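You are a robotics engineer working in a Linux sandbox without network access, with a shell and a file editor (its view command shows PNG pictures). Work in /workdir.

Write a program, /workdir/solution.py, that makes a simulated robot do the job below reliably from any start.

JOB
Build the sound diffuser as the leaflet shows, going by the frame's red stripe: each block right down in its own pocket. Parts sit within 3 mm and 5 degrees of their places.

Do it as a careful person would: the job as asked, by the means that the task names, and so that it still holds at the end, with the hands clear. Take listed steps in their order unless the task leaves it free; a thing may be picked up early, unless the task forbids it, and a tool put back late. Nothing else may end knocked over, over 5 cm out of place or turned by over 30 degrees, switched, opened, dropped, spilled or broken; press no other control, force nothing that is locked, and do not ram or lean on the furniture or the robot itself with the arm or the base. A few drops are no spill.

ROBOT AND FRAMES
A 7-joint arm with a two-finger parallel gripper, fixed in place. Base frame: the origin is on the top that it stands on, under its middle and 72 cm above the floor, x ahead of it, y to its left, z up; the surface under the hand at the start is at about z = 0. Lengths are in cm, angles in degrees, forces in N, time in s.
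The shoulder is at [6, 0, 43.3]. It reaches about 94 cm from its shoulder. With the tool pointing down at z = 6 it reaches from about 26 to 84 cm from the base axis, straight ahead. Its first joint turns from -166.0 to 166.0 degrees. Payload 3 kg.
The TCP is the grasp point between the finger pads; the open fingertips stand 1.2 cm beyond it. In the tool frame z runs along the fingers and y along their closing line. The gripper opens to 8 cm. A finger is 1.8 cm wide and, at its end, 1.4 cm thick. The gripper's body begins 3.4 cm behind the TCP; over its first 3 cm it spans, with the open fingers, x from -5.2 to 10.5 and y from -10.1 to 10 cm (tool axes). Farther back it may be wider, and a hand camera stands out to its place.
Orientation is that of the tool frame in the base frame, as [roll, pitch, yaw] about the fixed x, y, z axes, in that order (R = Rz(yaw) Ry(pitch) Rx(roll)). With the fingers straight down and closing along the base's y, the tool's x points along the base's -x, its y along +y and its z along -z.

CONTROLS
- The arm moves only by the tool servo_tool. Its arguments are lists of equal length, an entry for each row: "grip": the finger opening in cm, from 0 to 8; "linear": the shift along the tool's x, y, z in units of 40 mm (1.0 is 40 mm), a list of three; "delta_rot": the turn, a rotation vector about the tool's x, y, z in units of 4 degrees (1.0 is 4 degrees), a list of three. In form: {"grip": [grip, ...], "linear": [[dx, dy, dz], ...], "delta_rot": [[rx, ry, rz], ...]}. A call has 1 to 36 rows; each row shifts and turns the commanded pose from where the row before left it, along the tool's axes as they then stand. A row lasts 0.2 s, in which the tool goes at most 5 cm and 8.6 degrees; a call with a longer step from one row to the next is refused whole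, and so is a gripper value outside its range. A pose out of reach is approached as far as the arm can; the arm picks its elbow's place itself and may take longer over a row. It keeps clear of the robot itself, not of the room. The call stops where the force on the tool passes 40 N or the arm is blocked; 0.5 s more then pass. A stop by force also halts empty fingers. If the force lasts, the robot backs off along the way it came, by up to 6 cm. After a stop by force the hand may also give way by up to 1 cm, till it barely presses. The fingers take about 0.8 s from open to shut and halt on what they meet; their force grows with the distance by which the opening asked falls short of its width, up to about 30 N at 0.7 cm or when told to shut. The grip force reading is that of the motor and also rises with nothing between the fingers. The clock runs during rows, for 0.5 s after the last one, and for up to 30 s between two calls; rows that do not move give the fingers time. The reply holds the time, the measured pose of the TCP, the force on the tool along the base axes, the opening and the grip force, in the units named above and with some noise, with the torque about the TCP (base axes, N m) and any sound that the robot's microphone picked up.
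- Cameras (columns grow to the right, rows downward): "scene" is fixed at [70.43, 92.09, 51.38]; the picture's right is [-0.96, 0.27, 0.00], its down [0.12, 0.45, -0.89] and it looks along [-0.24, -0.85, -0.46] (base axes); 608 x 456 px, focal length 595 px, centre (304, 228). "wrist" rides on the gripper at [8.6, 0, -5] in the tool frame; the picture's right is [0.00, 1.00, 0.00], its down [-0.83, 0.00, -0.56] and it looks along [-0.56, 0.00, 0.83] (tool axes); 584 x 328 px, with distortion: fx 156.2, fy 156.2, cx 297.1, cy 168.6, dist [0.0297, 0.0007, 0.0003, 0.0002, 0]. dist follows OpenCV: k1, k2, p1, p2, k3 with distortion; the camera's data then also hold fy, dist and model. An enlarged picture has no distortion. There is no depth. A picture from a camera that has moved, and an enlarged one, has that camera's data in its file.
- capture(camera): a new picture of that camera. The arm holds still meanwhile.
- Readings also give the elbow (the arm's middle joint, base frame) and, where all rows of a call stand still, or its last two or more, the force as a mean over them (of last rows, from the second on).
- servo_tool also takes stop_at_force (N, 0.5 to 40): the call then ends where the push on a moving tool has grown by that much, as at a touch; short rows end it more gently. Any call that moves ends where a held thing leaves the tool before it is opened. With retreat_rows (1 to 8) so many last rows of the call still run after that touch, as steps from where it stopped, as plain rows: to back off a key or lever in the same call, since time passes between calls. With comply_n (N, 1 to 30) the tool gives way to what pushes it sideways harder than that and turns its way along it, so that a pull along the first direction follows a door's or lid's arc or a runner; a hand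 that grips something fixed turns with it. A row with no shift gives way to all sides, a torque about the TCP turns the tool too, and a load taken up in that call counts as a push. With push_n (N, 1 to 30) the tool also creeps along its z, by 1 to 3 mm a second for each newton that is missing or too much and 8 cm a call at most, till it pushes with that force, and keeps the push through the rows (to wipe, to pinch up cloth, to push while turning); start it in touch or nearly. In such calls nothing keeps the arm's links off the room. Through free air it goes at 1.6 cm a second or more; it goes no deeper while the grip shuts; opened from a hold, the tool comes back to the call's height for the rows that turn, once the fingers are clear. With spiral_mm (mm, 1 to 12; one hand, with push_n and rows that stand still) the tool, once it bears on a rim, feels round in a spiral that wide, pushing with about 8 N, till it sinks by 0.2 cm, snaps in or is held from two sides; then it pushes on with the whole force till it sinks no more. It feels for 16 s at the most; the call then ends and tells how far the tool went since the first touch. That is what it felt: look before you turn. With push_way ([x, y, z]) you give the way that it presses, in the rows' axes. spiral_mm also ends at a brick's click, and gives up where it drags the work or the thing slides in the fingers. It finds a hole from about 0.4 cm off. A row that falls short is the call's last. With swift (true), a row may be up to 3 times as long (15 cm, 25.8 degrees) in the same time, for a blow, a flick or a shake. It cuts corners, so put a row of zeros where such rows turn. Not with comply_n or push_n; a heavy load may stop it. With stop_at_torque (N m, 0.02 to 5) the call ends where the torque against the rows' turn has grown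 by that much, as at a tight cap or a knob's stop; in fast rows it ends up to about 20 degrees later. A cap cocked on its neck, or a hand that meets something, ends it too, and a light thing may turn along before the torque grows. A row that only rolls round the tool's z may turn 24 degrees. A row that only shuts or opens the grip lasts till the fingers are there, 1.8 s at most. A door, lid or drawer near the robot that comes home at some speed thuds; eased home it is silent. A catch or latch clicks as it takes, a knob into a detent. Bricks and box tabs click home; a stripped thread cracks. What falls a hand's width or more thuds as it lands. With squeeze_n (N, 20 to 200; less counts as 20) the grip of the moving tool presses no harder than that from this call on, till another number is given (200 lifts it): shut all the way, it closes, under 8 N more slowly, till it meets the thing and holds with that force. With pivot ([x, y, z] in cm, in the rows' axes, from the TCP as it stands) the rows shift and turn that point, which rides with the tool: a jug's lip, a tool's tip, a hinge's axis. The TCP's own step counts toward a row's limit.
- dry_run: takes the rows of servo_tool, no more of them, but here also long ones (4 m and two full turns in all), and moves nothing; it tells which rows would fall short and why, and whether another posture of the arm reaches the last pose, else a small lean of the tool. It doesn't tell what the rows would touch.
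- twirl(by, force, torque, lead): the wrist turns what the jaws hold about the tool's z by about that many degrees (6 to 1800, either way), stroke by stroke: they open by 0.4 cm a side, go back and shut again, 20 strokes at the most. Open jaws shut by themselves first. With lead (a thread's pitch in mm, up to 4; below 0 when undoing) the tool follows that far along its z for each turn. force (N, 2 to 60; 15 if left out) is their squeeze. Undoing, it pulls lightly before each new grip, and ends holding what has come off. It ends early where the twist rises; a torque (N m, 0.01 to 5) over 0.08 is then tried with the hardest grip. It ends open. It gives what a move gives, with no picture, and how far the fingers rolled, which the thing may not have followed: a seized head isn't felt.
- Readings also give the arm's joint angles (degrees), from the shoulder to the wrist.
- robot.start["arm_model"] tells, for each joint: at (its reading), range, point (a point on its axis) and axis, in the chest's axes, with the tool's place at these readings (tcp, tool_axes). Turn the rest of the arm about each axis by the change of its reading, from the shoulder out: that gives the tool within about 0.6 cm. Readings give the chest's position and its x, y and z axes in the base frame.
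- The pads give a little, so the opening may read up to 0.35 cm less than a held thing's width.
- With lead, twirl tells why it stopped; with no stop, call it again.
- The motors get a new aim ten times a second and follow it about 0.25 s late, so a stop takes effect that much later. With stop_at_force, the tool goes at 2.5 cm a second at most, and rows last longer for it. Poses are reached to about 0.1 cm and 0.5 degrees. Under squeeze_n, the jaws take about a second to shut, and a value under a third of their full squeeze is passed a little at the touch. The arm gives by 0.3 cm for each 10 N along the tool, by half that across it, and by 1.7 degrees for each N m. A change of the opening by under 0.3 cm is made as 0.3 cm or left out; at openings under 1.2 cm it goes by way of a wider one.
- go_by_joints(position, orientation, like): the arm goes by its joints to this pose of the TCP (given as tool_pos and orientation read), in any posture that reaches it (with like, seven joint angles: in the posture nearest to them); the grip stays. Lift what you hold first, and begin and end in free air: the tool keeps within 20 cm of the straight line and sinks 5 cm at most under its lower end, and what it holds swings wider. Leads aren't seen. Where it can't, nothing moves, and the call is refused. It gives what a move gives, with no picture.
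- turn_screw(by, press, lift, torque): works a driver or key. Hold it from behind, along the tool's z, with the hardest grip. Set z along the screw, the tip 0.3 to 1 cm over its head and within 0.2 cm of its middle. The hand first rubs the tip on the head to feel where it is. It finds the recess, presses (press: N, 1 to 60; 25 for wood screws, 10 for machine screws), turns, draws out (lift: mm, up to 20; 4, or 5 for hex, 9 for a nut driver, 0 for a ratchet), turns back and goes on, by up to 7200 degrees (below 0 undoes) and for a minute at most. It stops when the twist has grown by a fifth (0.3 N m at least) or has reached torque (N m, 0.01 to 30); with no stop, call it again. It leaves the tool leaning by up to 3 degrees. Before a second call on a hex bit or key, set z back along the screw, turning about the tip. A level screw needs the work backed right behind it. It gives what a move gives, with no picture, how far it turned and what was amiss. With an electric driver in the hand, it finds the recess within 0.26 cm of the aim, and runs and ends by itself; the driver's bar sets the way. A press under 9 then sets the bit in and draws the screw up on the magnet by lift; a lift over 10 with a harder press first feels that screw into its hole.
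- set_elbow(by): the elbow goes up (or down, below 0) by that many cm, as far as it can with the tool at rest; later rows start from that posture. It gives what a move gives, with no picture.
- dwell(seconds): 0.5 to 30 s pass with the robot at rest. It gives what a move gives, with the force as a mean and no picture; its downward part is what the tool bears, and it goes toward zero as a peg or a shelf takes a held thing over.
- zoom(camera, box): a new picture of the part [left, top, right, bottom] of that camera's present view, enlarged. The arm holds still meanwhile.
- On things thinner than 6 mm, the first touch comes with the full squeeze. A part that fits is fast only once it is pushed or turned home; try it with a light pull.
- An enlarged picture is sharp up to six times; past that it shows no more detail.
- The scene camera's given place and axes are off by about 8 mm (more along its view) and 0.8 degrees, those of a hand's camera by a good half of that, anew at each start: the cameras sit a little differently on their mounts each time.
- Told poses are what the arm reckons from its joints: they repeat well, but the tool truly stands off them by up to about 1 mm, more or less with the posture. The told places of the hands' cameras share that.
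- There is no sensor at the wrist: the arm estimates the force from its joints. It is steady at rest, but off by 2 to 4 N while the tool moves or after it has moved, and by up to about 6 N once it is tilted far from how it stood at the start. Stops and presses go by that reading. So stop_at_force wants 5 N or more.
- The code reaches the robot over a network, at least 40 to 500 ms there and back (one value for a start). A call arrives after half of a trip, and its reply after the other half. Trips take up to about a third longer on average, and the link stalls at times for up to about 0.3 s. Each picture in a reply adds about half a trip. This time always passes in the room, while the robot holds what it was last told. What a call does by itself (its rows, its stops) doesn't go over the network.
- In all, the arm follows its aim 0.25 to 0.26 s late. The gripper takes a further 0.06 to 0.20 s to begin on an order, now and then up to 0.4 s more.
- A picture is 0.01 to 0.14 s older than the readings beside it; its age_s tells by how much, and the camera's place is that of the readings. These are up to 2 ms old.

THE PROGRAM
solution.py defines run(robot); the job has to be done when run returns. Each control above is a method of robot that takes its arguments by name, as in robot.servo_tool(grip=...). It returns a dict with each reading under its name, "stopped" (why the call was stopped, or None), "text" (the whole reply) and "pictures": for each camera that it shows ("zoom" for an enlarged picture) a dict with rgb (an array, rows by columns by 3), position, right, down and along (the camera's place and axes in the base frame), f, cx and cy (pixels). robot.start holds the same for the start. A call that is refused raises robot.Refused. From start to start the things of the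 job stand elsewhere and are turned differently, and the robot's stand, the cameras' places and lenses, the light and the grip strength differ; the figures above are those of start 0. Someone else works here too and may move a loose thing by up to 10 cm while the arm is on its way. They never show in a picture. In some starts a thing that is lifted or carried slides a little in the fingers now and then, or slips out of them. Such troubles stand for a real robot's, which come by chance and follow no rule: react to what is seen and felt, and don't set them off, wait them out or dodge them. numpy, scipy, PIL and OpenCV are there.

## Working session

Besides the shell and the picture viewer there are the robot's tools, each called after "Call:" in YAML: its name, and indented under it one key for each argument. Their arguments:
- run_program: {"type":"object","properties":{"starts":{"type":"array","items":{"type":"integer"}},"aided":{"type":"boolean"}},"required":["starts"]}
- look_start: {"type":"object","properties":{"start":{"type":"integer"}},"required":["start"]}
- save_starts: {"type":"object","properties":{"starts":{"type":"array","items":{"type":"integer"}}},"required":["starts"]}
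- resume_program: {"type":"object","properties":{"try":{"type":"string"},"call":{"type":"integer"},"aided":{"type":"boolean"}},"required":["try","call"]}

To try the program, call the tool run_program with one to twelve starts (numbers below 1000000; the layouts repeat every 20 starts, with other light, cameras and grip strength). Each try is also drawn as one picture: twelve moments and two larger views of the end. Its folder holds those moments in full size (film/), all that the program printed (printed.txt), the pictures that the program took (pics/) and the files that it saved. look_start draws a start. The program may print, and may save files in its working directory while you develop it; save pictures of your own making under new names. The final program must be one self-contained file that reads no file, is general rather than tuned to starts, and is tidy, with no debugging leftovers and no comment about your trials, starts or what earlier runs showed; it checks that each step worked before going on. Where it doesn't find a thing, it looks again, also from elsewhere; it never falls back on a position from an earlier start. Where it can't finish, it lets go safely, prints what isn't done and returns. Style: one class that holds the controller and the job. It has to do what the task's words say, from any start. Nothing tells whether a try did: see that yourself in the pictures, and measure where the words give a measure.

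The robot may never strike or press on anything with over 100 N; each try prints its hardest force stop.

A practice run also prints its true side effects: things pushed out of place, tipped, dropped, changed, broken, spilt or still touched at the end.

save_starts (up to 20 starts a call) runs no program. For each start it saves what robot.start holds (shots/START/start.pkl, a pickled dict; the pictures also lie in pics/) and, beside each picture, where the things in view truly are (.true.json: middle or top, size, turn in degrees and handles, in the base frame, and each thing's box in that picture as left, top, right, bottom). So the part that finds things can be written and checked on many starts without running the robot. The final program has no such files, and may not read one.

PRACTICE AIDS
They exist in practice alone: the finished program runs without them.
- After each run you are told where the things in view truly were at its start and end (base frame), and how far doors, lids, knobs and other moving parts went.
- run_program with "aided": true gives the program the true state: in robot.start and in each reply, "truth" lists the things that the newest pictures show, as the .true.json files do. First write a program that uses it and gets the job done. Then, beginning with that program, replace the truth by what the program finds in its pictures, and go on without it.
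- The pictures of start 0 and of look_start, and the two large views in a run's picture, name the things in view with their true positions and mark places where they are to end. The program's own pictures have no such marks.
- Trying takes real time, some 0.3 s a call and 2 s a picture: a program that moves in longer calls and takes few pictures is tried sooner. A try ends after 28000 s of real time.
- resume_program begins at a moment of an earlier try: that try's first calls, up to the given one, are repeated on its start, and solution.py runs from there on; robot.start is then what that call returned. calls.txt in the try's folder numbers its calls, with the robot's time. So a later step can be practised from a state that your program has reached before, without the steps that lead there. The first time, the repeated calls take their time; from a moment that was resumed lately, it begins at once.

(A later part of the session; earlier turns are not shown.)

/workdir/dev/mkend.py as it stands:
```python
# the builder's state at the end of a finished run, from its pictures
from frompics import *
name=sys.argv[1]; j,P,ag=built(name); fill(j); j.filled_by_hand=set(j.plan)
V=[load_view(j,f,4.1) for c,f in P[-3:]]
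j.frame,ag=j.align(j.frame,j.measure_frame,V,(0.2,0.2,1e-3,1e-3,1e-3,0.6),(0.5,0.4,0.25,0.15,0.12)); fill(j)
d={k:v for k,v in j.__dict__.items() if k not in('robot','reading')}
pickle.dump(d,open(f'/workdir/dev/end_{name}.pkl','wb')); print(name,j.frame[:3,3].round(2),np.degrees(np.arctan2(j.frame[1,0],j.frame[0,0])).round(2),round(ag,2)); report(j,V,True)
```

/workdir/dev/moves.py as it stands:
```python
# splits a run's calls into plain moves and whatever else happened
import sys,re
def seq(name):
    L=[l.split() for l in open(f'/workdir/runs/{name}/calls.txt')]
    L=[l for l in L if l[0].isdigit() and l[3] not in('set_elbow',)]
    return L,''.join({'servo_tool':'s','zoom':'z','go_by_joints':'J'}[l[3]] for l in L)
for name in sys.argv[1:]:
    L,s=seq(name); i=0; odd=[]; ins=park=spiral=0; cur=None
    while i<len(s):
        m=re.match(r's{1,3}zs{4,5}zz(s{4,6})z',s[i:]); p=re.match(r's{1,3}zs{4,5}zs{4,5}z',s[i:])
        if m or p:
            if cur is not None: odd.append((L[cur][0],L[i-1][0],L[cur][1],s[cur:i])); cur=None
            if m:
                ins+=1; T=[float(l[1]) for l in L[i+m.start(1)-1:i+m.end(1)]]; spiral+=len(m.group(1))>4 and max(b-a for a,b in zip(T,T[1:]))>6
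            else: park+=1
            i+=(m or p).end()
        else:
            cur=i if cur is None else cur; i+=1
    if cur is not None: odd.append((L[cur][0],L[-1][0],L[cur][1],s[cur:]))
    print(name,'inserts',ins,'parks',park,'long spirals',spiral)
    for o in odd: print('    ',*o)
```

Call:
run_program:
  starts: [160,161,162,163,164,165,166,167,168,169]

```text
start 160: the program ran to its end; ended at 921 s after 399 calls; force stops 0; side effects: none; picture: runs/036_start160/film.png
truly, at the start (base frame, cm): teal diffuser block middle [75.8, 19.0, 4.5], turned -140.0 degrees; cream diffuser block middle [40.7, -6.5, 2.5], turned -133.0 degrees; brown diffuser block middle [66.2, 28.6, 5.5], turned -137.0 degrees; orange diffuser block middle [76.7, 28.0, 3.5], turned -94.0 degrees; teal diffuser block middle [66.2, 38.2, 4.5], turned -134.0 degrees; orange diffuser block middle [31.1, -6.5, 3.5], turned -138.0 degrees; brown diffuser block middle [34.3, -13.5, 5.5], turned 108.0 degrees; teal diffuser block middle [40.7, 3.1, 4.5], turned -135.0 degrees; cream diffuser block middle [31.1, 3.1, 2.5], turned -139.0 degrees; brown diffuser block middle [71.0, 43.0, 5.5], turned -132.0 degrees; cream diffuser block middle [71.0, 33.4, 2.5], turned -136.0 degrees; teal diffuser block middle [45.5, -1.7, 4.5], turned -140.0 degrees; cream diffuser block middle [35.9, 7.9, 2.5], turned -133.0 degrees; orange diffuser block middle [26.3, -1.7, 3.5], turned -137.0 degrees; cream diffuser block middle [71.0, 23.8, 2.5], turned -130.0 degrees; orange diffuser block middle [61.4, 33.4, 3.5], turned -134.0 degrees
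truly, at the end (base frame, cm): teal diffuser block middle [51.9, 17.3, 5.4], turned -135.0 degrees; cream diffuser block middle [49.1, 8.9, 3.4], turned -135.0 degrees; brown diffuser block middle [57.5, 17.3, 6.4], turned -135.0 degrees; orange diffuser block middle [54.7, 8.8, 4.4], turned -135.0 degrees; teal diffuser block middle [51.9, 11.7, 5.4], turned 135.0 degrees; orange diffuser block middle [46.3, 11.7, 4.4], turned -45.0 degrees; brown diffuser block middle [57.6, 11.7, 6.4], turned 135.0 degrees; teal diffuser block middle [51.9, 6.0, 5.4], turned -135.0 degrees; cream diffuser block middle [49.1, 14.5, 3.4], turned -135.0 degrees; brown diffuser block middle [57.5, 23.0, 6.4], turned -135.0 degrees; cream diffuser block middle [54.8, 25.9, 3.4], turned -135.0 degrees; teal diffuser block middle [63.2, 17.3, 5.4], turned -135.0 degrees; cream diffuser block middle [60.4, 14.5, 3.4], turned -135.0 degrees; orange diffuser block middle [46.2, 17.4, 4.4], turned -135.0 degrees; cream diffuser block middle [54.7, 20.2, 3.4], turned -135.0 degrees; orange diffuser block middle [60.4, 20.1, 4.4], turned -135.0 degrees
The diffuser is built.

start 161: the program ran to its end; ended at 998 s after 397 calls; force stops 0; side effects: none; picture: runs/036_start161/film.png
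truly, at the start (base frame, cm): teal diffuser block middle [75.8, 18.9, 4.5], turned -140.0 degrees; cream diffuser block middle [40.7, -6.5, 2.5], turned -133.0 degrees; brown diffuser block middle [66.2, 28.6, 5.5], turned -137.0 degrees; orange diffuser block middle [75.8, 28.6, 3.5], turned -130.0 degrees; teal diffuser block middle [66.2, 38.2, 4.5], turned -134.0 degrees; orange diffuser block middle [31.1, -6.5, 3.5], turned -138.0 degrees; brown diffuser block middle [35.9, -11.3, 5.5], turned -131.0 degrees; teal diffuser block middle [40.7, 3.1, 4.5], turned -135.0 degrees; cream diffuser block middle [31.1, 3.1, 2.5], turned -139.0 degrees; brown diffuser block middle [71.0, 43.0, 5.5], turned -132.0 degrees; cream diffuser block middle [71.0, 33.4, 2.5], turned -136.0 degrees; teal diffuser block middle [45.5, -1.7, 4.5], turned -140.0 degrees; cream diffuser block middle [35.9, 7.9, 2.5], turned -133.0 degrees; orange diffuser block middle [26.3, -1.7, 3.5], turned -137.0 degrees; cream diffuser block middle [71.0, 23.8, 2.5], turned -130.0 degrees; orange diffuser block middle [61.4, 33.4, 3.5], turned -134.0 degrees
truly, at the end (base frame, cm): teal diffuser block middle [52.0, 6.1, 5.4], turned -135.0 degrees; cream diffuser block middle [54.8, 20.2, 3.4], turned -45.0 degrees; brown diffuser block middle [49.2, 20.2, 6.4], turned -135.0 degrees; orange diffuser block middle [60.5, 20.2, 4.4], turned -135.0 degrees; teal diffuser block middle [52.0, 17.4, 5.4], turned -136.0 degrees; orange diffuser block middle [46.3, 11.8, 4.4], turned -135.0 degrees; brown diffuser block middle [57.7, 11.8, 6.4], turned -135.0 degrees; teal diffuser block middle [52.0, 11.7, 5.4], turned -135.0 degrees; cream diffuser block middle [49.2, 14.6, 3.4], turned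 -136.0 degrees; brown diffuser block middle [57.6, 17.3, 6.4], turned -135.0 degrees; cream diffuser block middle [49.1, 8.8, 3.4], turned -45.0 degrees; teal diffuser block middle [63.3, 17.4, 5.4], turned -135.0 degrees; cream diffuser block middle [60.5, 14.5, 3.4], turned -135.0 degrees; orange diffuser block middle [52.0, 23.0, 4.4], turned -135.0 degrees; cream diffuser block middle [54.9, 25.8, 3.4], turned -135.0 degrees; orange diffuser block middle [54.8, 8.8, 4.4], turned -136.0 degrees
The diffuser is built.

start 162: the program ran to its end; ended at 880 s after 401 calls; force stops 0; side effects: none; picture: runs/036_start162/film.png
truly, at the start (base frame, cm): teal diffuser block middle [79.3, 22.5, 4.5], turned -140.0 degrees; cream diffuser block middle [44.3, -3.0, 2.5], turned -133.0 degrees; brown diffuser block middle [69.7, 32.1, 5.5], turned -137.0 degrees; orange diffuser block middle [79.3, 32.1, 3.5], turned -130.0 degrees; teal diffuser block middle [69.7, 41.7, 4.5], turned -134.0 degrees; orange diffuser block middle [34.6, -3.0, 3.5], turned -138.0 degrees; brown diffuser block middle [40.7, -12.5, 5.5], turned -20.0 degrees; teal diffuser block middle [44.3, 6.6, 4.5], turned -135.0 degrees; cream diffuser block middle [34.6, 6.6, 2.5], turned -139.0 degrees; brown diffuser block middle [74.5, 46.5, 5.5], turned -132.0 degrees; cream diffuser block middle [74.5, 36.9, 2.5], turned -136.0 degrees; teal diffuser block middle [49.1, 1.8, 4.5], turned -140.0 degrees; cream diffuser block middle [39.5, 11.5, 2.5], turned -133.0 degrees; orange diffuser block middle [29.8, 1.8, 3.5], turned -137.0 degrees; cream diffuser block middle [74.5, 27.3, 2.5], turned -130.0 degrees; orange diffuser block middle [64.9, 36.9, 3.5],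 turned -134.0 degrees
truly, at the end (base frame, cm): teal diffuser block middle [66.8, 20.9, 5.4], turned 135.0 degrees; cream diffuser block middle [64.0, 18.1, 3.4], turned -135.0 degrees; brown diffuser block middle [52.7, 23.7, 6.4], turned -135.0 degrees; orange diffuser block middle [55.5, 26.5, 4.4], turned -135.0 degrees; teal diffuser block middle [55.5, 20.9, 5.4], turned -135.0 degrees; orange diffuser block middle [64.0, 23.8, 4.4], turned -135.0 degrees; brown diffuser block middle [61.1, 26.6, 6.4], turned 45.0 degrees; teal diffuser block middle [55.5, 9.6, 5.4], turned -135.0 degrees; cream diffuser block middle [52.7, 18.1, 3.4], turned -136.0 degrees; brown diffuser block middle [61.2, 15.2, 6.4], turned 135.0 degrees; cream diffuser block middle [52.7, 12.4, 3.4], turned 135.0 degrees; teal diffuser block middle [55.5, 15.2, 5.4], turned -135.0 degrees; cream diffuser block middle [58.4, 23.8, 3.4], turned -135.0 degrees; orange diffuser block middle [49.8, 15.2, 4.4], turned -135.0 degrees; cream diffuser block middle [58.4, 29.4, 3.4], turned -45.0 degrees; orange diffuser block middle [49.9, 20.9, 4.4], turned -135.0 degrees
The diffuser is built.

start 163: the program ran to its end; ended at 971 s after 459 calls; force stops 0; side effects: none; picture: runs/036_start163/film.png
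truly, at the start (base frame, cm): teal diffuser block middle [79.3, 22.5, 4.5], turned -140.0 degrees; cream diffuser block middle [44.3, -3.0, 2.5], turned -133.0 degrees; brown diffuser block middle [69.7, 32.1, 5.5], turned -137.0 degrees; orange diffuser block middle [79.3, 32.1, 3.5], turned -130.0 degrees; teal diffuser block middle [69.7, 41.7, 4.5], turned -134.0 degrees; orange diffuser block middle [34.6, -3.0, 3.5], turned -138.0 degrees; brown diffuser block middle [39.6, -10.9, 5.5], turned 94.0 degrees; teal diffuser block middle [44.3, 6.6, 4.5], turned -135.0 degrees; cream diffuser block middle [34.6, 6.6, 2.5], turned -139.0 degrees; brown diffuser block middle [74.5, 46.5, 5.5], turned -132.0 degrees; cream diffuser block middle [74.5, 36.9, 2.5], turned -136.0 degrees; teal diffuser block middle [49.1, 1.8, 4.5], turned -140.0 degrees; cream diffuser block middle [39.5, 11.5, 2.5], turned -133.0 degrees; orange diffuser block middle [29.8, 1.8, 3.5], turned -137.0 degrees; cream diffuser block middle [74.5, 27.3, 2.5], turned -130.0 degrees; orange diffuser block middle [64.9, 36.9, 3.5], turned -134.0 degrees
truly, at the end (base frame, cm): teal diffuser block middle [66.8, 20.9, 5.4], turned 135.0 degrees; cream diffuser block middle [64.0, 18.0, 3.4], turned -135.0 degrees; brown diffuser block middle [52.7, 23.6, 6.4], turned -135.0 degrees; orange diffuser block middle [55.5, 26.5, 4.4], turned -135.0 degrees; teal diffuser block middle [55.5, 20.8, 5.4], turned -135.0 degrees; orange diffuser block middle [63.9, 23.7, 4.4], turned -135.0 degrees; brown diffuser block middle [61.2, 26.5, 6.4], turned 135.0 degrees; teal diffuser block middle [55.5, 9.5, 5.4], turned -135.0 degrees; cream diffuser block middle [52.7, 18.0, 3.4], turned -135.0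 degrees; brown diffuser block middle [61.2, 15.2, 6.4], turned 135.0 degrees; cream diffuser block middle [52.7, 12.4, 3.4], turned 135.0 degrees; teal diffuser block middle [55.5, 15.2, 5.4], turned -135.0 degrees; cream diffuser block middle [58.3, 23.7, 3.4], turned -135.0 degrees; orange diffuser block middle [49.8, 15.2, 4.4], turned -135.0 degrees; cream diffuser block middle [58.3, 29.4, 3.4], turned -45.0 degrees; orange diffuser block middle [49.8, 20.8, 4.4], turned -135.0 degrees
The diffuser is built.

start 164: the program ran to its end; ended at 811 s after 395 calls; force stops 0; side effects: none; picture: runs/036_start164/film.png
truly, at the start (base frame, cm): teal diffuser block middle [79.3, 22.5, 4.5], turned -140.0 degrees; cream diffuser block middle [44.3, -3.0, 2.5], turned -133.0 degrees; brown diffuser block middle [69.7, 32.1, 5.5], turned -137.0 degrees; orange diffuser block middle [79.3, 32.1, 3.5], turned -130.0 degrees; teal diffuser block middle [69.7, 41.7, 4.5], turned -134.0 degrees; orange diffuser block middle [34.6, -3.0, 3.5], turned -138.0 degrees; brown diffuser block middle [38.8, -14.1, 5.5], turned 65.0 degrees; teal diffuser block middle [44.3, 6.6, 4.5], turned -135.0 degrees; cream diffuser block middle [34.6, 6.6, 2.5], turned -139.0 degrees; brown diffuser block middle [74.5, 46.5, 5.5], turned -132.0 degrees; cream diffuser block middle [74.5, 36.9, 2.5], turned -136.0 degrees; teal diffuser block middle [49.1, 1.8, 4.5], turned -140.0 degrees; cream diffuser block middle [39.5, 11.5, 2.5], turned -133.0 degrees; orange diffuser block middle [29.8, 1.8, 3.5], turned -137.0 degrees; cream diffuser block middle [74.5, 27.3, 2.5], turned -130.0 degrees; orange diffuser block middle [64.9, 36.9, 3.5], turned -134.0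 degrees
truly, at the end (base frame, cm): teal diffuser block middle [66.8, 20.8, 5.4], turned -135.0 degrees; cream diffuser block middle [52.7, 12.4, 3.4], turned -135.0 degrees; brown diffuser block middle [52.7, 23.6, 6.4], turned -135.0 degrees; orange diffuser block middle [55.5, 26.5, 4.4], turned -136.0 degrees; teal diffuser block middle [55.6, 20.8, 5.4], turned -135.0 degrees; orange diffuser block middle [63.9, 23.7, 4.4], turned -135.0 degrees; brown diffuser block middle [61.1, 26.5, 6.4], turned 135.0 degrees; teal diffuser block middle [55.5, 9.5, 5.4], turned -135.0 degrees; cream diffuser block middle [52.6, 18.0, 3.4], turned -135.0 degrees; brown diffuser block middle [61.1, 20.8, 6.4], turned 135.0 degrees; cream diffuser block middle [58.4, 29.3, 3.4], turned -135.0 degrees; teal diffuser block middle [55.6, 15.2, 5.4], turned -135.0 degrees; cream diffuser block middle [58.4, 23.6, 3.4], turned -135.0 degrees; orange diffuser block middle [49.8, 15.2, 4.4], turned -135.0 degrees; cream diffuser block middle [64.0, 18.0, 3.4], turned -135.0 degrees; orange diffuser block middle [49.9, 20.8, 4.4], turned -135.0 degrees
The diffuser is built.

start 165: the program ran to its end; ended at 1083 s after 502 calls; force stops 0; side effects: none; picture: runs/036_start165/film.png
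truly, at the start (base frame, cm): teal diffuser block middle [79.3, 22.5, 4.5], turned -140.0 degrees; cream diffuser block middle [44.3, -3.0, 2.5], turned -133.0 degrees; brown diffuser block middle [69.7, 32.1, 5.5], turned -137.0 degrees; orange diffuser block middle [80.3, 31.9, 3.5], turned 4.0 degrees; teal diffuser block middle [69.7, 41.7, 4.5], turned -134.0 degrees; orange diffuser block middle [34.6, -3.0, 3.5], turned -138.0 degrees; brown diffuser block middle [39.5, -7.8, 5.5], turned -131.0 degrees; teal diffuser block middle [44.3, 6.6, 4.5], turned -135.0 degrees; cream diffuser block middle [34.6, 6.6, 2.5], turned -139.0 degrees; brown diffuser block middle [74.5, 46.5, 5.5], turned -132.0 degrees; cream diffuser block middle [74.5, 36.9, 2.5], turned -136.0 degrees; teal diffuser block middle [49.1, 1.8, 4.5], turned -140.0 degrees; cream diffuser block middle [39.5, 11.5, 2.5], turned -133.0 degrees; orange diffuser block middle [29.8, 1.8, 3.5], turned -137.0 degrees; cream diffuser block middle [74.5, 27.3, 2.5], turned -130.0 degrees; orange diffuser block middle [64.9, 36.9, 3.5], turned -134.0 degrees
truly, at the end (base frame, cm): teal diffuser block middle [55.6, 20.9, 5.4], turned -135.0 degrees; cream diffuser block middle [52.7, 12.4, 3.4], turned -45.0 degrees; brown diffuser block middle [61.3, 26.6, 6.4], turned -135.0 degrees; orange diffuser block middle [55.7, 26.6, 4.4], turned -45.0 degrees; teal diffuser block middle [55.4, 9.6, 5.4], turned -135.0 degrees; orange diffuser block middle [49.9, 21.0, 4.4], turned -136.0 degrees; brown diffuser block middle [61.1, 15.3, 6.4], turned -135.0 degrees; teal diffuser block middle [55.5, 15.3, 5.4], turned -135.0 degrees; cream diffuser block middle [64.0, 18.1, 3.4], turned -135.0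 degrees; brown diffuser block middle [61.3, 20.9, 6.4], turned -136.0 degrees; cream diffuser block middle [52.7, 18.2, 3.4], turned -45.0 degrees; teal diffuser block middle [66.9, 20.9, 5.4], turned -45.0 degrees; cream diffuser block middle [58.4, 23.8, 3.4], turned -135.0 degrees; orange diffuser block middle [49.9, 15.3, 4.4], turned -135.0 degrees; cream diffuser block middle [58.5, 29.4, 3.4], turned -135.0 degrees; orange diffuser block middle [64.1, 23.7, 4.4], turned -135.0 degrees
The diffuser is built.

start 166: the program ran to its end; ended at 825 s after 398 calls; force stops 0; side effects: none; picture: runs/036_start166/film.png
truly, at the start (base frame, cm): teal diffuser block middle [79.3, 22.5, 4.5], turned -140.0 degrees; cream diffuser block middle [44.3, -3.0, 2.5], turned -133.0 degrees; brown diffuser block middle [69.7, 32.1, 5.5], turned -137.0 degrees; orange diffuser block middle [79.3, 32.1, 3.5], turned -130.0 degrees; teal diffuser block middle [69.7, 41.7, 4.5], turned -134.0 degrees; orange diffuser block middle [34.6, -3.0, 3.5], turned -138.0 degrees; brown diffuser block middle [40.1, -13.4, 5.5], turned -88.0 degrees; teal diffuser block middle [44.3, 6.6, 4.5], turned -135.0 degrees; cream diffuser block middle [34.6, 6.6, 2.5], turned -139.0 degrees; brown diffuser block middle [74.5, 46.5, 5.5], turned -132.0 degrees; cream diffuser block middle [74.5, 36.9, 2.5], turned -136.0 degrees; teal diffuser block middle [49.1, 1.8, 4.5], turned -140.0 degrees; cream diffuser block middle [39.5, 11.5, 2.5], turned -133.0 degrees; orange diffuser block middle [29.8, 1.8, 3.5], turned -137.0 degrees; cream diffuser block middle [74.5, 27.3, 2.5], turned -130.0 degrees; orange diffuser block middle [64.9, 36.9, 3.5], turned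 -134.0 degrees
truly, at the end (base frame, cm): teal diffuser block middle [55.6, 9.4, 5.4], turned -135.0 degrees; cream diffuser block middle [52.7, 12.2, 3.4], turned -135.0 degrees; brown diffuser block middle [52.6, 23.5, 6.4], turned -135.0 degrees; orange diffuser block middle [55.5, 26.4, 4.4], turned -135.0 degrees; teal diffuser block middle [55.5, 20.7, 5.4], turned -135.0 degrees; orange diffuser block middle [63.9, 23.6, 4.4], turned -135.0 degrees; brown diffuser block middle [61.2, 20.7, 6.4], turned -45.0 degrees; teal diffuser block middle [66.8, 20.8, 5.4], turned -135.0 degrees; cream diffuser block middle [52.7, 17.9, 3.4], turned -135.0 degrees; brown diffuser block middle [61.1, 15.1, 6.4], turned -134.0 degrees; cream diffuser block middle [58.3, 29.2, 3.4], turned -135.0 degrees; teal diffuser block middle [55.5, 15.0, 5.4], turned -135.0 degrees; cream diffuser block middle [58.3, 23.6, 3.4], turned -135.0 degrees; orange diffuser block middle [49.8, 15.1, 4.4], turned -135.0 degrees; cream diffuser block middle [63.9, 17.9, 3.4], turned -135.0 degrees; orange diffuser block middle [49.9, 20.7, 4.4], turned -135.0 degrees
The diffuser is built.

start 167: the program ran to its end; ended at 862 s after 399 calls; force stops 0; side effects: none; picture: runs/036_start167/film.png
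truly, at the start (base frame, cm): teal diffuser block middle [79.3, 22.5, 4.5], turned -140.0 degrees; cream diffuser block middle [44.3, -3.0, 2.5], turned -133.0 degrees; brown diffuser block middle [69.7, 32.1, 5.5], turned -137.0 degrees; orange diffuser block middle [79.3, 32.1, 3.5], turned -130.0 degrees; teal diffuser block middle [69.5, 43.1, 4.5], turned 66.0 degrees; orange diffuser block middle [34.6, -3.0, 3.5], turned -138.0 degrees; brown diffuser block middle [38.0, -14.0, 5.5], turned 86.0 degrees; teal diffuser block middle [44.3, 6.6, 4.5], turned -135.0 degrees; cream diffuser block middle [34.6, 6.6, 2.5], turned -139.0 degrees; brown diffuser block middle [74.5, 46.5, 5.5], turned -132.0 degrees; cream diffuser block middle [74.5, 36.9, 2.5], turned -136.0 degrees; teal diffuser block middle [49.1, 1.8, 4.5], turned -140.0 degrees; cream diffuser block middle [39.5, 11.5, 2.5], turned -133.0 degrees; orange diffuser block middle [29.8, 1.8, 3.5], turned -137.0 degrees; cream diffuser block middle [74.5, 27.3, 2.5], turned -130.0 degrees; orange diffuser block middle [64.9, 36.9, 3.5], turned -134.0 degrees
truly, at the end (base frame, cm): teal diffuser block middle [55.5, 9.6, 5.4], turned -135.0 degrees; cream diffuser block middle [52.7, 12.3, 3.4], turned -135.0 degrees; brown diffuser block middle [52.7, 23.6, 6.4], turned -135.0 degrees; orange diffuser block middle [55.5, 26.5, 4.4], turned -135.0 degrees; teal diffuser block middle [55.5, 20.9, 5.4], turned 45.0 degrees; orange diffuser block middle [64.0, 23.7, 4.4], turned -134.0 degrees; brown diffuser block middle [61.2, 26.5, 6.4], turned 135.0 degrees; teal diffuser block middle [66.9, 20.9, 5.4], turned -135.0 degrees; cream diffuser block middle [52.7, 18.0, 3.4], turned -135.0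 degrees; brown diffuser block middle [61.1, 20.9, 6.4], turned 135.0 degrees; cream diffuser block middle [58.3, 29.4, 3.4], turned -135.0 degrees; teal diffuser block middle [55.6, 15.2, 5.4], turned -135.0 degrees; cream diffuser block middle [58.4, 23.7, 3.4], turned -135.0 degrees; orange diffuser block middle [49.9, 15.1, 4.4], turned -135.0 degrees; cream diffuser block middle [64.0, 18.1, 3.4], turned -135.0 degrees; orange diffuser block middle [49.9, 20.9, 4.4], turned -135.0 degrees
The diffuser is built.

start 168: the program ran to its end; ended at 933 s after 449 calls; force stops 0; side effects: none; picture: runs/036_start168/film.png
truly, at the start (base frame, cm): teal diffuser block middle [79.3, 22.5, 4.5], turned -140.0 degrees; cream diffuser block middle [44.3, -3.0, 2.5], turned -133.0 degrees; brown diffuser block middle [69.7, 32.1, 5.5], turned -137.0 degrees; orange diffuser block middle [79.3, 32.1, 3.5], turned -130.0 degrees; teal diffuser block middle [69.7, 41.7, 4.5], turned -134.0 degrees; orange diffuser block middle [34.6, -3.0, 3.5], turned -138.0 degrees; brown diffuser block middle [37.6, -12.0, 5.5], turned 122.0 degrees; teal diffuser block middle [44.3, 6.6, 4.5], turned -135.0 degrees; cream diffuser block middle [34.6, 6.6, 2.5], turned -139.0 degrees; brown diffuser block middle [74.5, 46.5, 5.5], turned -132.0 degrees; cream diffuser block middle [74.5, 36.9, 2.5], turned -136.0 degrees; teal diffuser block middle [49.1, 1.8, 4.5], turned -140.0 degrees; cream diffuser block middle [39.5, 11.5, 2.5], turned -133.0 degrees; orange diffuser block middle [29.8, 1.8, 3.5], turned -137.0 degrees; cream diffuser block middle [74.5, 27.3, 2.5], turned -130.0 degrees; orange diffuser block middle [64.9, 36.9, 3.5], turned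 -134.0 degrees
truly, at the end (base frame, cm): teal diffuser block middle [55.4, 20.8, 5.4], turned -135.0 degrees; cream diffuser block middle [63.9, 18.1, 3.4], turned -136.0 degrees; brown diffuser block middle [61.1, 26.5, 6.4], turned -135.0 degrees; orange diffuser block middle [55.5, 26.5, 4.4], turned -135.0 degrees; teal diffuser block middle [66.7, 20.9, 5.4], turned -135.0 degrees; orange diffuser block middle [49.8, 20.9, 4.4], turned -135.0 degrees; brown diffuser block middle [61.1, 20.8, 6.4], turned 135.0 degrees; teal diffuser block middle [55.4, 9.5, 5.4], turned -135.0 degrees; cream diffuser block middle [52.6, 18.1, 3.4], turned -135.0 degrees; brown diffuser block middle [61.1, 15.2, 6.4], turned 135.0 degrees; cream diffuser block middle [52.6, 12.4, 3.4], turned 135.0 degrees; teal diffuser block middle [55.4, 15.2, 5.4], turned -135.0 degrees; cream diffuser block middle [58.3, 23.7, 3.4], turned -135.0 degrees; orange diffuser block middle [49.8, 15.2, 4.4], turned -135.0 degrees; cream diffuser block middle [58.3, 29.4, 3.4], turned -135.0 degrees; orange diffuser block middle [63.9, 23.7, 4.4], turned -135.0 degrees
The diffuser is built.

start 169: the program ran to its end; ended at 830 s after 383 calls; force stops 0; side effects: none; picture: runs/036_start169/film.png
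truly, at the start (base frame, cm): teal diffuser block middle [75.8, 18.9, 4.5], turned -140.0 degrees; cream diffuser block middle [40.7, -6.5, 2.5], turned -133.0 degrees; brown diffuser block middle [66.2, 28.6, 5.5], turned -137.0 degrees; orange diffuser block middle [75.8, 28.6, 3.5], turned -130.0 degrees; teal diffuser block middle [66.2, 38.2, 4.5], turned -134.0 degrees; orange diffuser block middle [31.1, -6.5, 3.5], turned -138.0 degrees; brown diffuser block middle [34.9, -13.6, 5.5], turned 112.0 degrees; teal diffuser block middle [40.7, 3.1, 4.5], turned -135.0 degrees; cream diffuser block middle [31.1, 3.1, 2.5], turned -139.0 degrees; brown diffuser block middle [71.0, 43.0, 5.5], turned -132.0 degrees; cream diffuser block middle [71.0, 33.4, 2.5], turned -136.0 degrees; teal diffuser block middle [45.5, -1.7, 4.5], turned -140.0 degrees; cream diffuser block middle [35.9, 7.9, 2.5], turned -133.0 degrees; orange diffuser block middle [26.3, -1.7, 3.5], turned -137.0 degrees; cream diffuser block middle [71.0, 23.8, 2.5], turned -130.0 degrees; orange diffuser block middle [61.4, 33.4, 3.5], turned -134.0 degrees
truly, at the end (base frame, cm): teal diffuser block middle [52.0, 6.0, 5.4], turned -135.0 degrees; cream diffuser block middle [49.2, 8.9, 3.4], turned -135.0 degrees; brown diffuser block middle [49.2, 20.1, 6.4], turned -135.0 degrees; orange diffuser block middle [60.4, 20.2, 4.4], turned -135.0 degrees; teal diffuser block middle [51.9, 17.4, 5.4], turned -135.0 degrees; orange diffuser block middle [51.9, 23.0, 4.4], turned -45.0 degrees; brown diffuser block middle [57.6, 17.4, 6.4], turned 135.0 degrees; teal diffuser block middle [52.0, 11.7, 5.4], turned -135.0 degrees; cream diffuser block middle [49.2, 14.5, 3.4], turned -135.0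 degrees; brown diffuser block middle [57.6, 23.0, 6.4], turned -135.0 degrees; cream diffuser block middle [54.8, 25.8, 3.4], turned -135.0 degrees; teal diffuser block middle [63.4, 17.4, 5.4], turned -135.0 degrees; cream diffuser block middle [60.5, 14.5, 3.4], turned -135.0 degrees; orange diffuser block middle [46.3, 11.6, 4.4], turned -135.0 degrees; cream diffuser block middle [54.8, 20.1, 3.4], turned -135.0 degrees; orange diffuser block middle [54.8, 8.8, 4.4], turned -135.0 degrees
The diffuser is built.
```

```bash
cd /workdir; md5sum solution.py dev/final_v4.py; cd dev; python moves.py $(cd ../runs; ls -d 036_*) 2>&1 | head -150
```

```text
89095d71a1cacc70a5186899e5e3fd2c  solution.py
89095d71a1cacc70a5186899e5e3fd2c  dev/final_v4.py
036_start160 inserts 19 parks 8 long spirals 0
     1 46 8.0 szzszzszszszszszszszszszszszszszszszsz
     394 399 912.9 szszsz
036_start161 inserts 19 parks 7 long spirals 0
     1 44 6.1 szzszzszszszszszszszszszszszszszszszsz
     108 118 285.7 szszsJszsz
     392 397 988.0 szszsz
036_start162 inserts 19 parks 8 long spirals 0
     1 43 7.1 szzszzszszszszszszszszszszszszszszszsz
     395 401 871.0 szszsz
036_start163 inserts 19 parks 10 long spirals 0
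     1 45 6.8 szzszzszszszszszszszszszszszszszszszsz
     316 332 670.5 sszssssssszszsz
     412 426 870.5 szssssssszszsz
     453 459 963.1 szszsz
036_start164 inserts 19 parks 8 long spirals 0
     1 43 8.2 szzszzszszszszszszszszszszszszszszszsz
     390 395 803.8 szszsz
036_start165 inserts 20 parks 9 long spirals 0
     1 43 7.1 szzszzszszszszszszszszszszszszszszszsz
     58 71 130.8 szssssssszszsz
     175 188 383.3 szssssssszszsz
     282 303 609.8 szssssssszszszszszszsz
     316 323 691.3 szszszsz
     455 469 984.0 szssssssszszsz
     495 502 1070.9 szszszsz
036_start166 inserts 19 parks 8 long spirals 0
     1 42 7.1 szzszzszszszszszszszszszszszszszszszsz
     312 313 649.8 sJ
     393 398 818.0 szszsz
036_start167 inserts 19 parks 8 long spirals 0
     1 44 6.6 szzszzszszszszszszszszszszszszszszszsz
     394 399 853.5 szszsz
036_start168 inserts 19 parks 8 long spirals 0
     1 42 7.2 szzszzszszszszszszszszszszszszszszszsz
     82 95 177.8 szssssssszszsz
     159 172 332.8 szssssssszszsz
     198 205 419.0 szszszsz
     297 310 622.0 szssssssszszsz
     441 449 921.1 szszszsz
036_start169 inserts 19 parks 7 long spirals 0
     1 41 6.9 szzszzszszszszszszszszszszszszszszsz
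     376 383 819.8 szszsz
```

```bash
cd /workdir/dev; for n in $(cd ../runs; ls -d 036_*); do echo == $n; python mkend.py $n 2>&1 | tail -8; done; ls ../runs/036_* | head -40
```

```text
== 036_start160
036_start160 [53.28 16.04  2.12] -135.05 0.96
== 036_start161
036_start161 [53.47 16.01  2.11] -135.36 0.98
== 036_start162
036_start162 [56.83 19.6   2.12] -135.05 0.98
== 036_start163
036_start163 [56.82 19.63  2.14] -134.93 1.0
== 036_start164
036_start164 [56.92 19.33  2.13] -134.97 1.0
== 036_start165
036_start165 [57.02 19.47  2.14] -135.26 0.97
== 036_start166
036_start166 [57.   19.33  2.12] -134.94 0.96
== 036_start167
036_start167 [56.86 19.5   2.12] -134.94 0.98
== 036_start168
036_start168 [56.89 19.53  2.11] -134.67 0.94
  orange (3, 1) clear 1 score 0.51 shown 0.62 agree -1.00 [ 0. -0.  0.]
== 036_start169
036_start169 [53.49 15.88  2.12] -135.1 0.92
../runs/036_start160:
calls.txt
film
film.png
pics
printed.txt
solution.py

../runs/036_start161:
calls.txt
film
film.png
pics
printed.txt
solution.py

../runs/036_start162:
calls.txt
film
film.png
pics
printed.txt
solution.py

../runs/036_start163:
calls.txt
film
film.png
pics
printed.txt
solution.py

../runs/036_start164:
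calls.txt
film
film.png
pics
printed.txt
solution.py
```

```bash
cd /workdir/runs; for n in 036_*; do echo == $n; cat $n/printed.txt | tail -12; done; cat ../dev/mkend.py; cat ../dev/pics2.py; cat ../dev/moves.py
```

```text
== 036_start160
The diffuser is built.
== 036_start161
The diffuser is built.
== 036_start162
The diffuser is built.
== 036_start163
The diffuser is built.
== 036_start164
The diffuser is built.
== 036_start165
The diffuser is built.
== 036_start166
The diffuser is built.
== 036_start167
The diffuser is built.
== 036_start168
The diffuser is built.
== 036_start169
The diffuser is built.
# the builder's state at the end of a finished run, from its pictures
from frompics import *
name=sys.argv[1]; j,P,ag=built(name); fill(j); j.filled_by_hand=set(j.plan)
V=[load_view(j,f,4.1) for c,f in P[-3:]]
j.frame,ag=j.align(j.frame,j.measure_frame,V,(0.2,0.2,1e-3,1e-3,1e-3,0.6),(0.5,0.4,0.25,0.15,0.12)); fill(j)
d={k:v for k,v in j.__dict__.items() if k not in('robot','reading')}
pickle.dump(d,open(f'/workdir/dev/end_{name}.pkl','wb')); print(name,j.frame[:3,3].round(2),np.degrees(np.arctan2(j.frame[1,0],j.frame[0,0])).round(2),round(ag,2)); report(j,V,True)
# tiles the zoom pictures of several stretches: name:a:b ...
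import sys,glob,cv2,numpy as np
cols=int(sys.argv[1]); W=1800//cols; H=W*9//16; rows=[]
for spec in sys.argv[2:]:
    name,a,b=spec.split(':'); a,b=int(a),int(b); d=f'/workdir/runs/{name}'
    Z=[l.split() for l in open(d+'/calls.txt') if 'zoom' in l]; F=sorted(glob.glob(d+'/pics/*_zoom.png'),key=lambda f:int(f.split('/')[-1].split('_')[0])); ims=[]
    for z,f in zip(Z,F):
        if a<=int(z[0])<=b:
            im=cv2.imread(f); im=np.uint8(255*(im/255)**.75); s=min(W/im.shape[1],H/im.shape[0]); im=cv2.resize(im,None,fx=s,fy=s,interpolation=cv2.INTER_AREA)
            o=np.zeros((H,W,3),np.uint8); o[:im.shape[0],:im.shape[1]]=im[:H,:W]; cv2.putText(o,f'{name.split("start")[1]}: {z[0]}',(4,18),0,.6,(0,255,255),2); ims.append(o)
    ims+=[np.zeros_like(ims[0])]*(-len(ims)%cols)
    rows+=[np.hstack(ims[i:i+cols]) for i in range(0,len(ims),cols)]
cv2.imwrite('/workdir/dev/tiles.png',np.vstack(rows))
# splits a run's calls into plain moves and whatever else happened
import sys,re
def seq(name):
    L=[l.split() for l in open(f'/workdir/runs/{name}/calls.txt')]
    L=[l for l in L if l[0].isdigit() and l[3] not in('set_elbow',)]
    return L,''.join({'servo_tool':'s','zoom':'z','go_by_joints':'J'}[l[3]] for l in L)
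for name in sys.argv[1:]:
    L,s=seq(name); i=0; odd=[]; ins=park=spiral=0; cur=None
    while i<len(s):
        m=re.match(r's{1,3}zs{4,5}zz(s{4,6})z',s[i:]); p=re.match(r's{1,3}zs{4,5}zs{4,5}z',s[i:])
        if m or p:
            if cur is not None: odd.append((L[cur][0],L[i-1][0],L[cur][1],s[cur:i])); cur=None
            if m:
                ins+=1; T=[float(l[1]) for l in L[i+m.start(1)-1:i+m.end(1)]]; spiral+=len(m.group(1))>4 and max(b-a for a,b in zip(T,T[1:]))>6
            else: park+=1
            i+=(m or p).end()
        else:
            cur=i if cur is None else cur; i+=1
    if cur is not None: odd.append((L[cur][0],L[-1][0],L[cur][1],s[cur:]))
    print(name,'inserts',ins,'parks',park,'long spirals',spiral)
    for o in odd: print('    ',*o)
```

```bash
cd /workdir/runs; sed -n 310,335p 036_start163/calls.txt | cut -c1-220; echo; grep -il -E "thud|left the tool|leaves" 036_*/calls.txt; wc -l ../solution.py
```

```text
310 654.2 s servo_tool
311 657.4 s servo_tool
312 658.3 s servo_tool
313 660.1 s servo_tool
314 660.2 s zoom
315 662.5 s set_elbow
316 670.5 s servo_tool
317 671.4 s servo_tool
318 671.5 s zoom
319 672.6 s servo_tool
320 675.9 s servo_tool
321 676.9 s servo_tool
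322 678.6 s servo_tool
323 679.8 s servo_tool
324 680.5 s servo_tool
325 683.7 s servo_tool
326 683.8 s zoom
327 684.7 s set_elbow
328 687.9 s servo_tool
329 687.9 s zoom
330 689.5 s set_elbow
331 693.7 s servo_tool
332 693.7 s zoom
333 701.1 s servo_tool
334 701.2 s zoom
335 702.2 s servo_tool

1574 ../solution.py
```

```bash
cd /workdir/dev; python pics2.py 4 036_start163:316:335 036_start163:412:428 036_start168:82:97 036_start168:159:174 036_start168:297:312; cp tiles.png tilesA.png; python pics2.py 4 036_start165:58:73 036_start165:175:190 036_start165:282:325 036_start165:455:471; cp tiles.png tilesB.png; python pics2.py 4 036_start168:190:208 036_start168:441:449 036_start161:108:120; cp tiles.png tilesC.png
```

```text
(no output)
```

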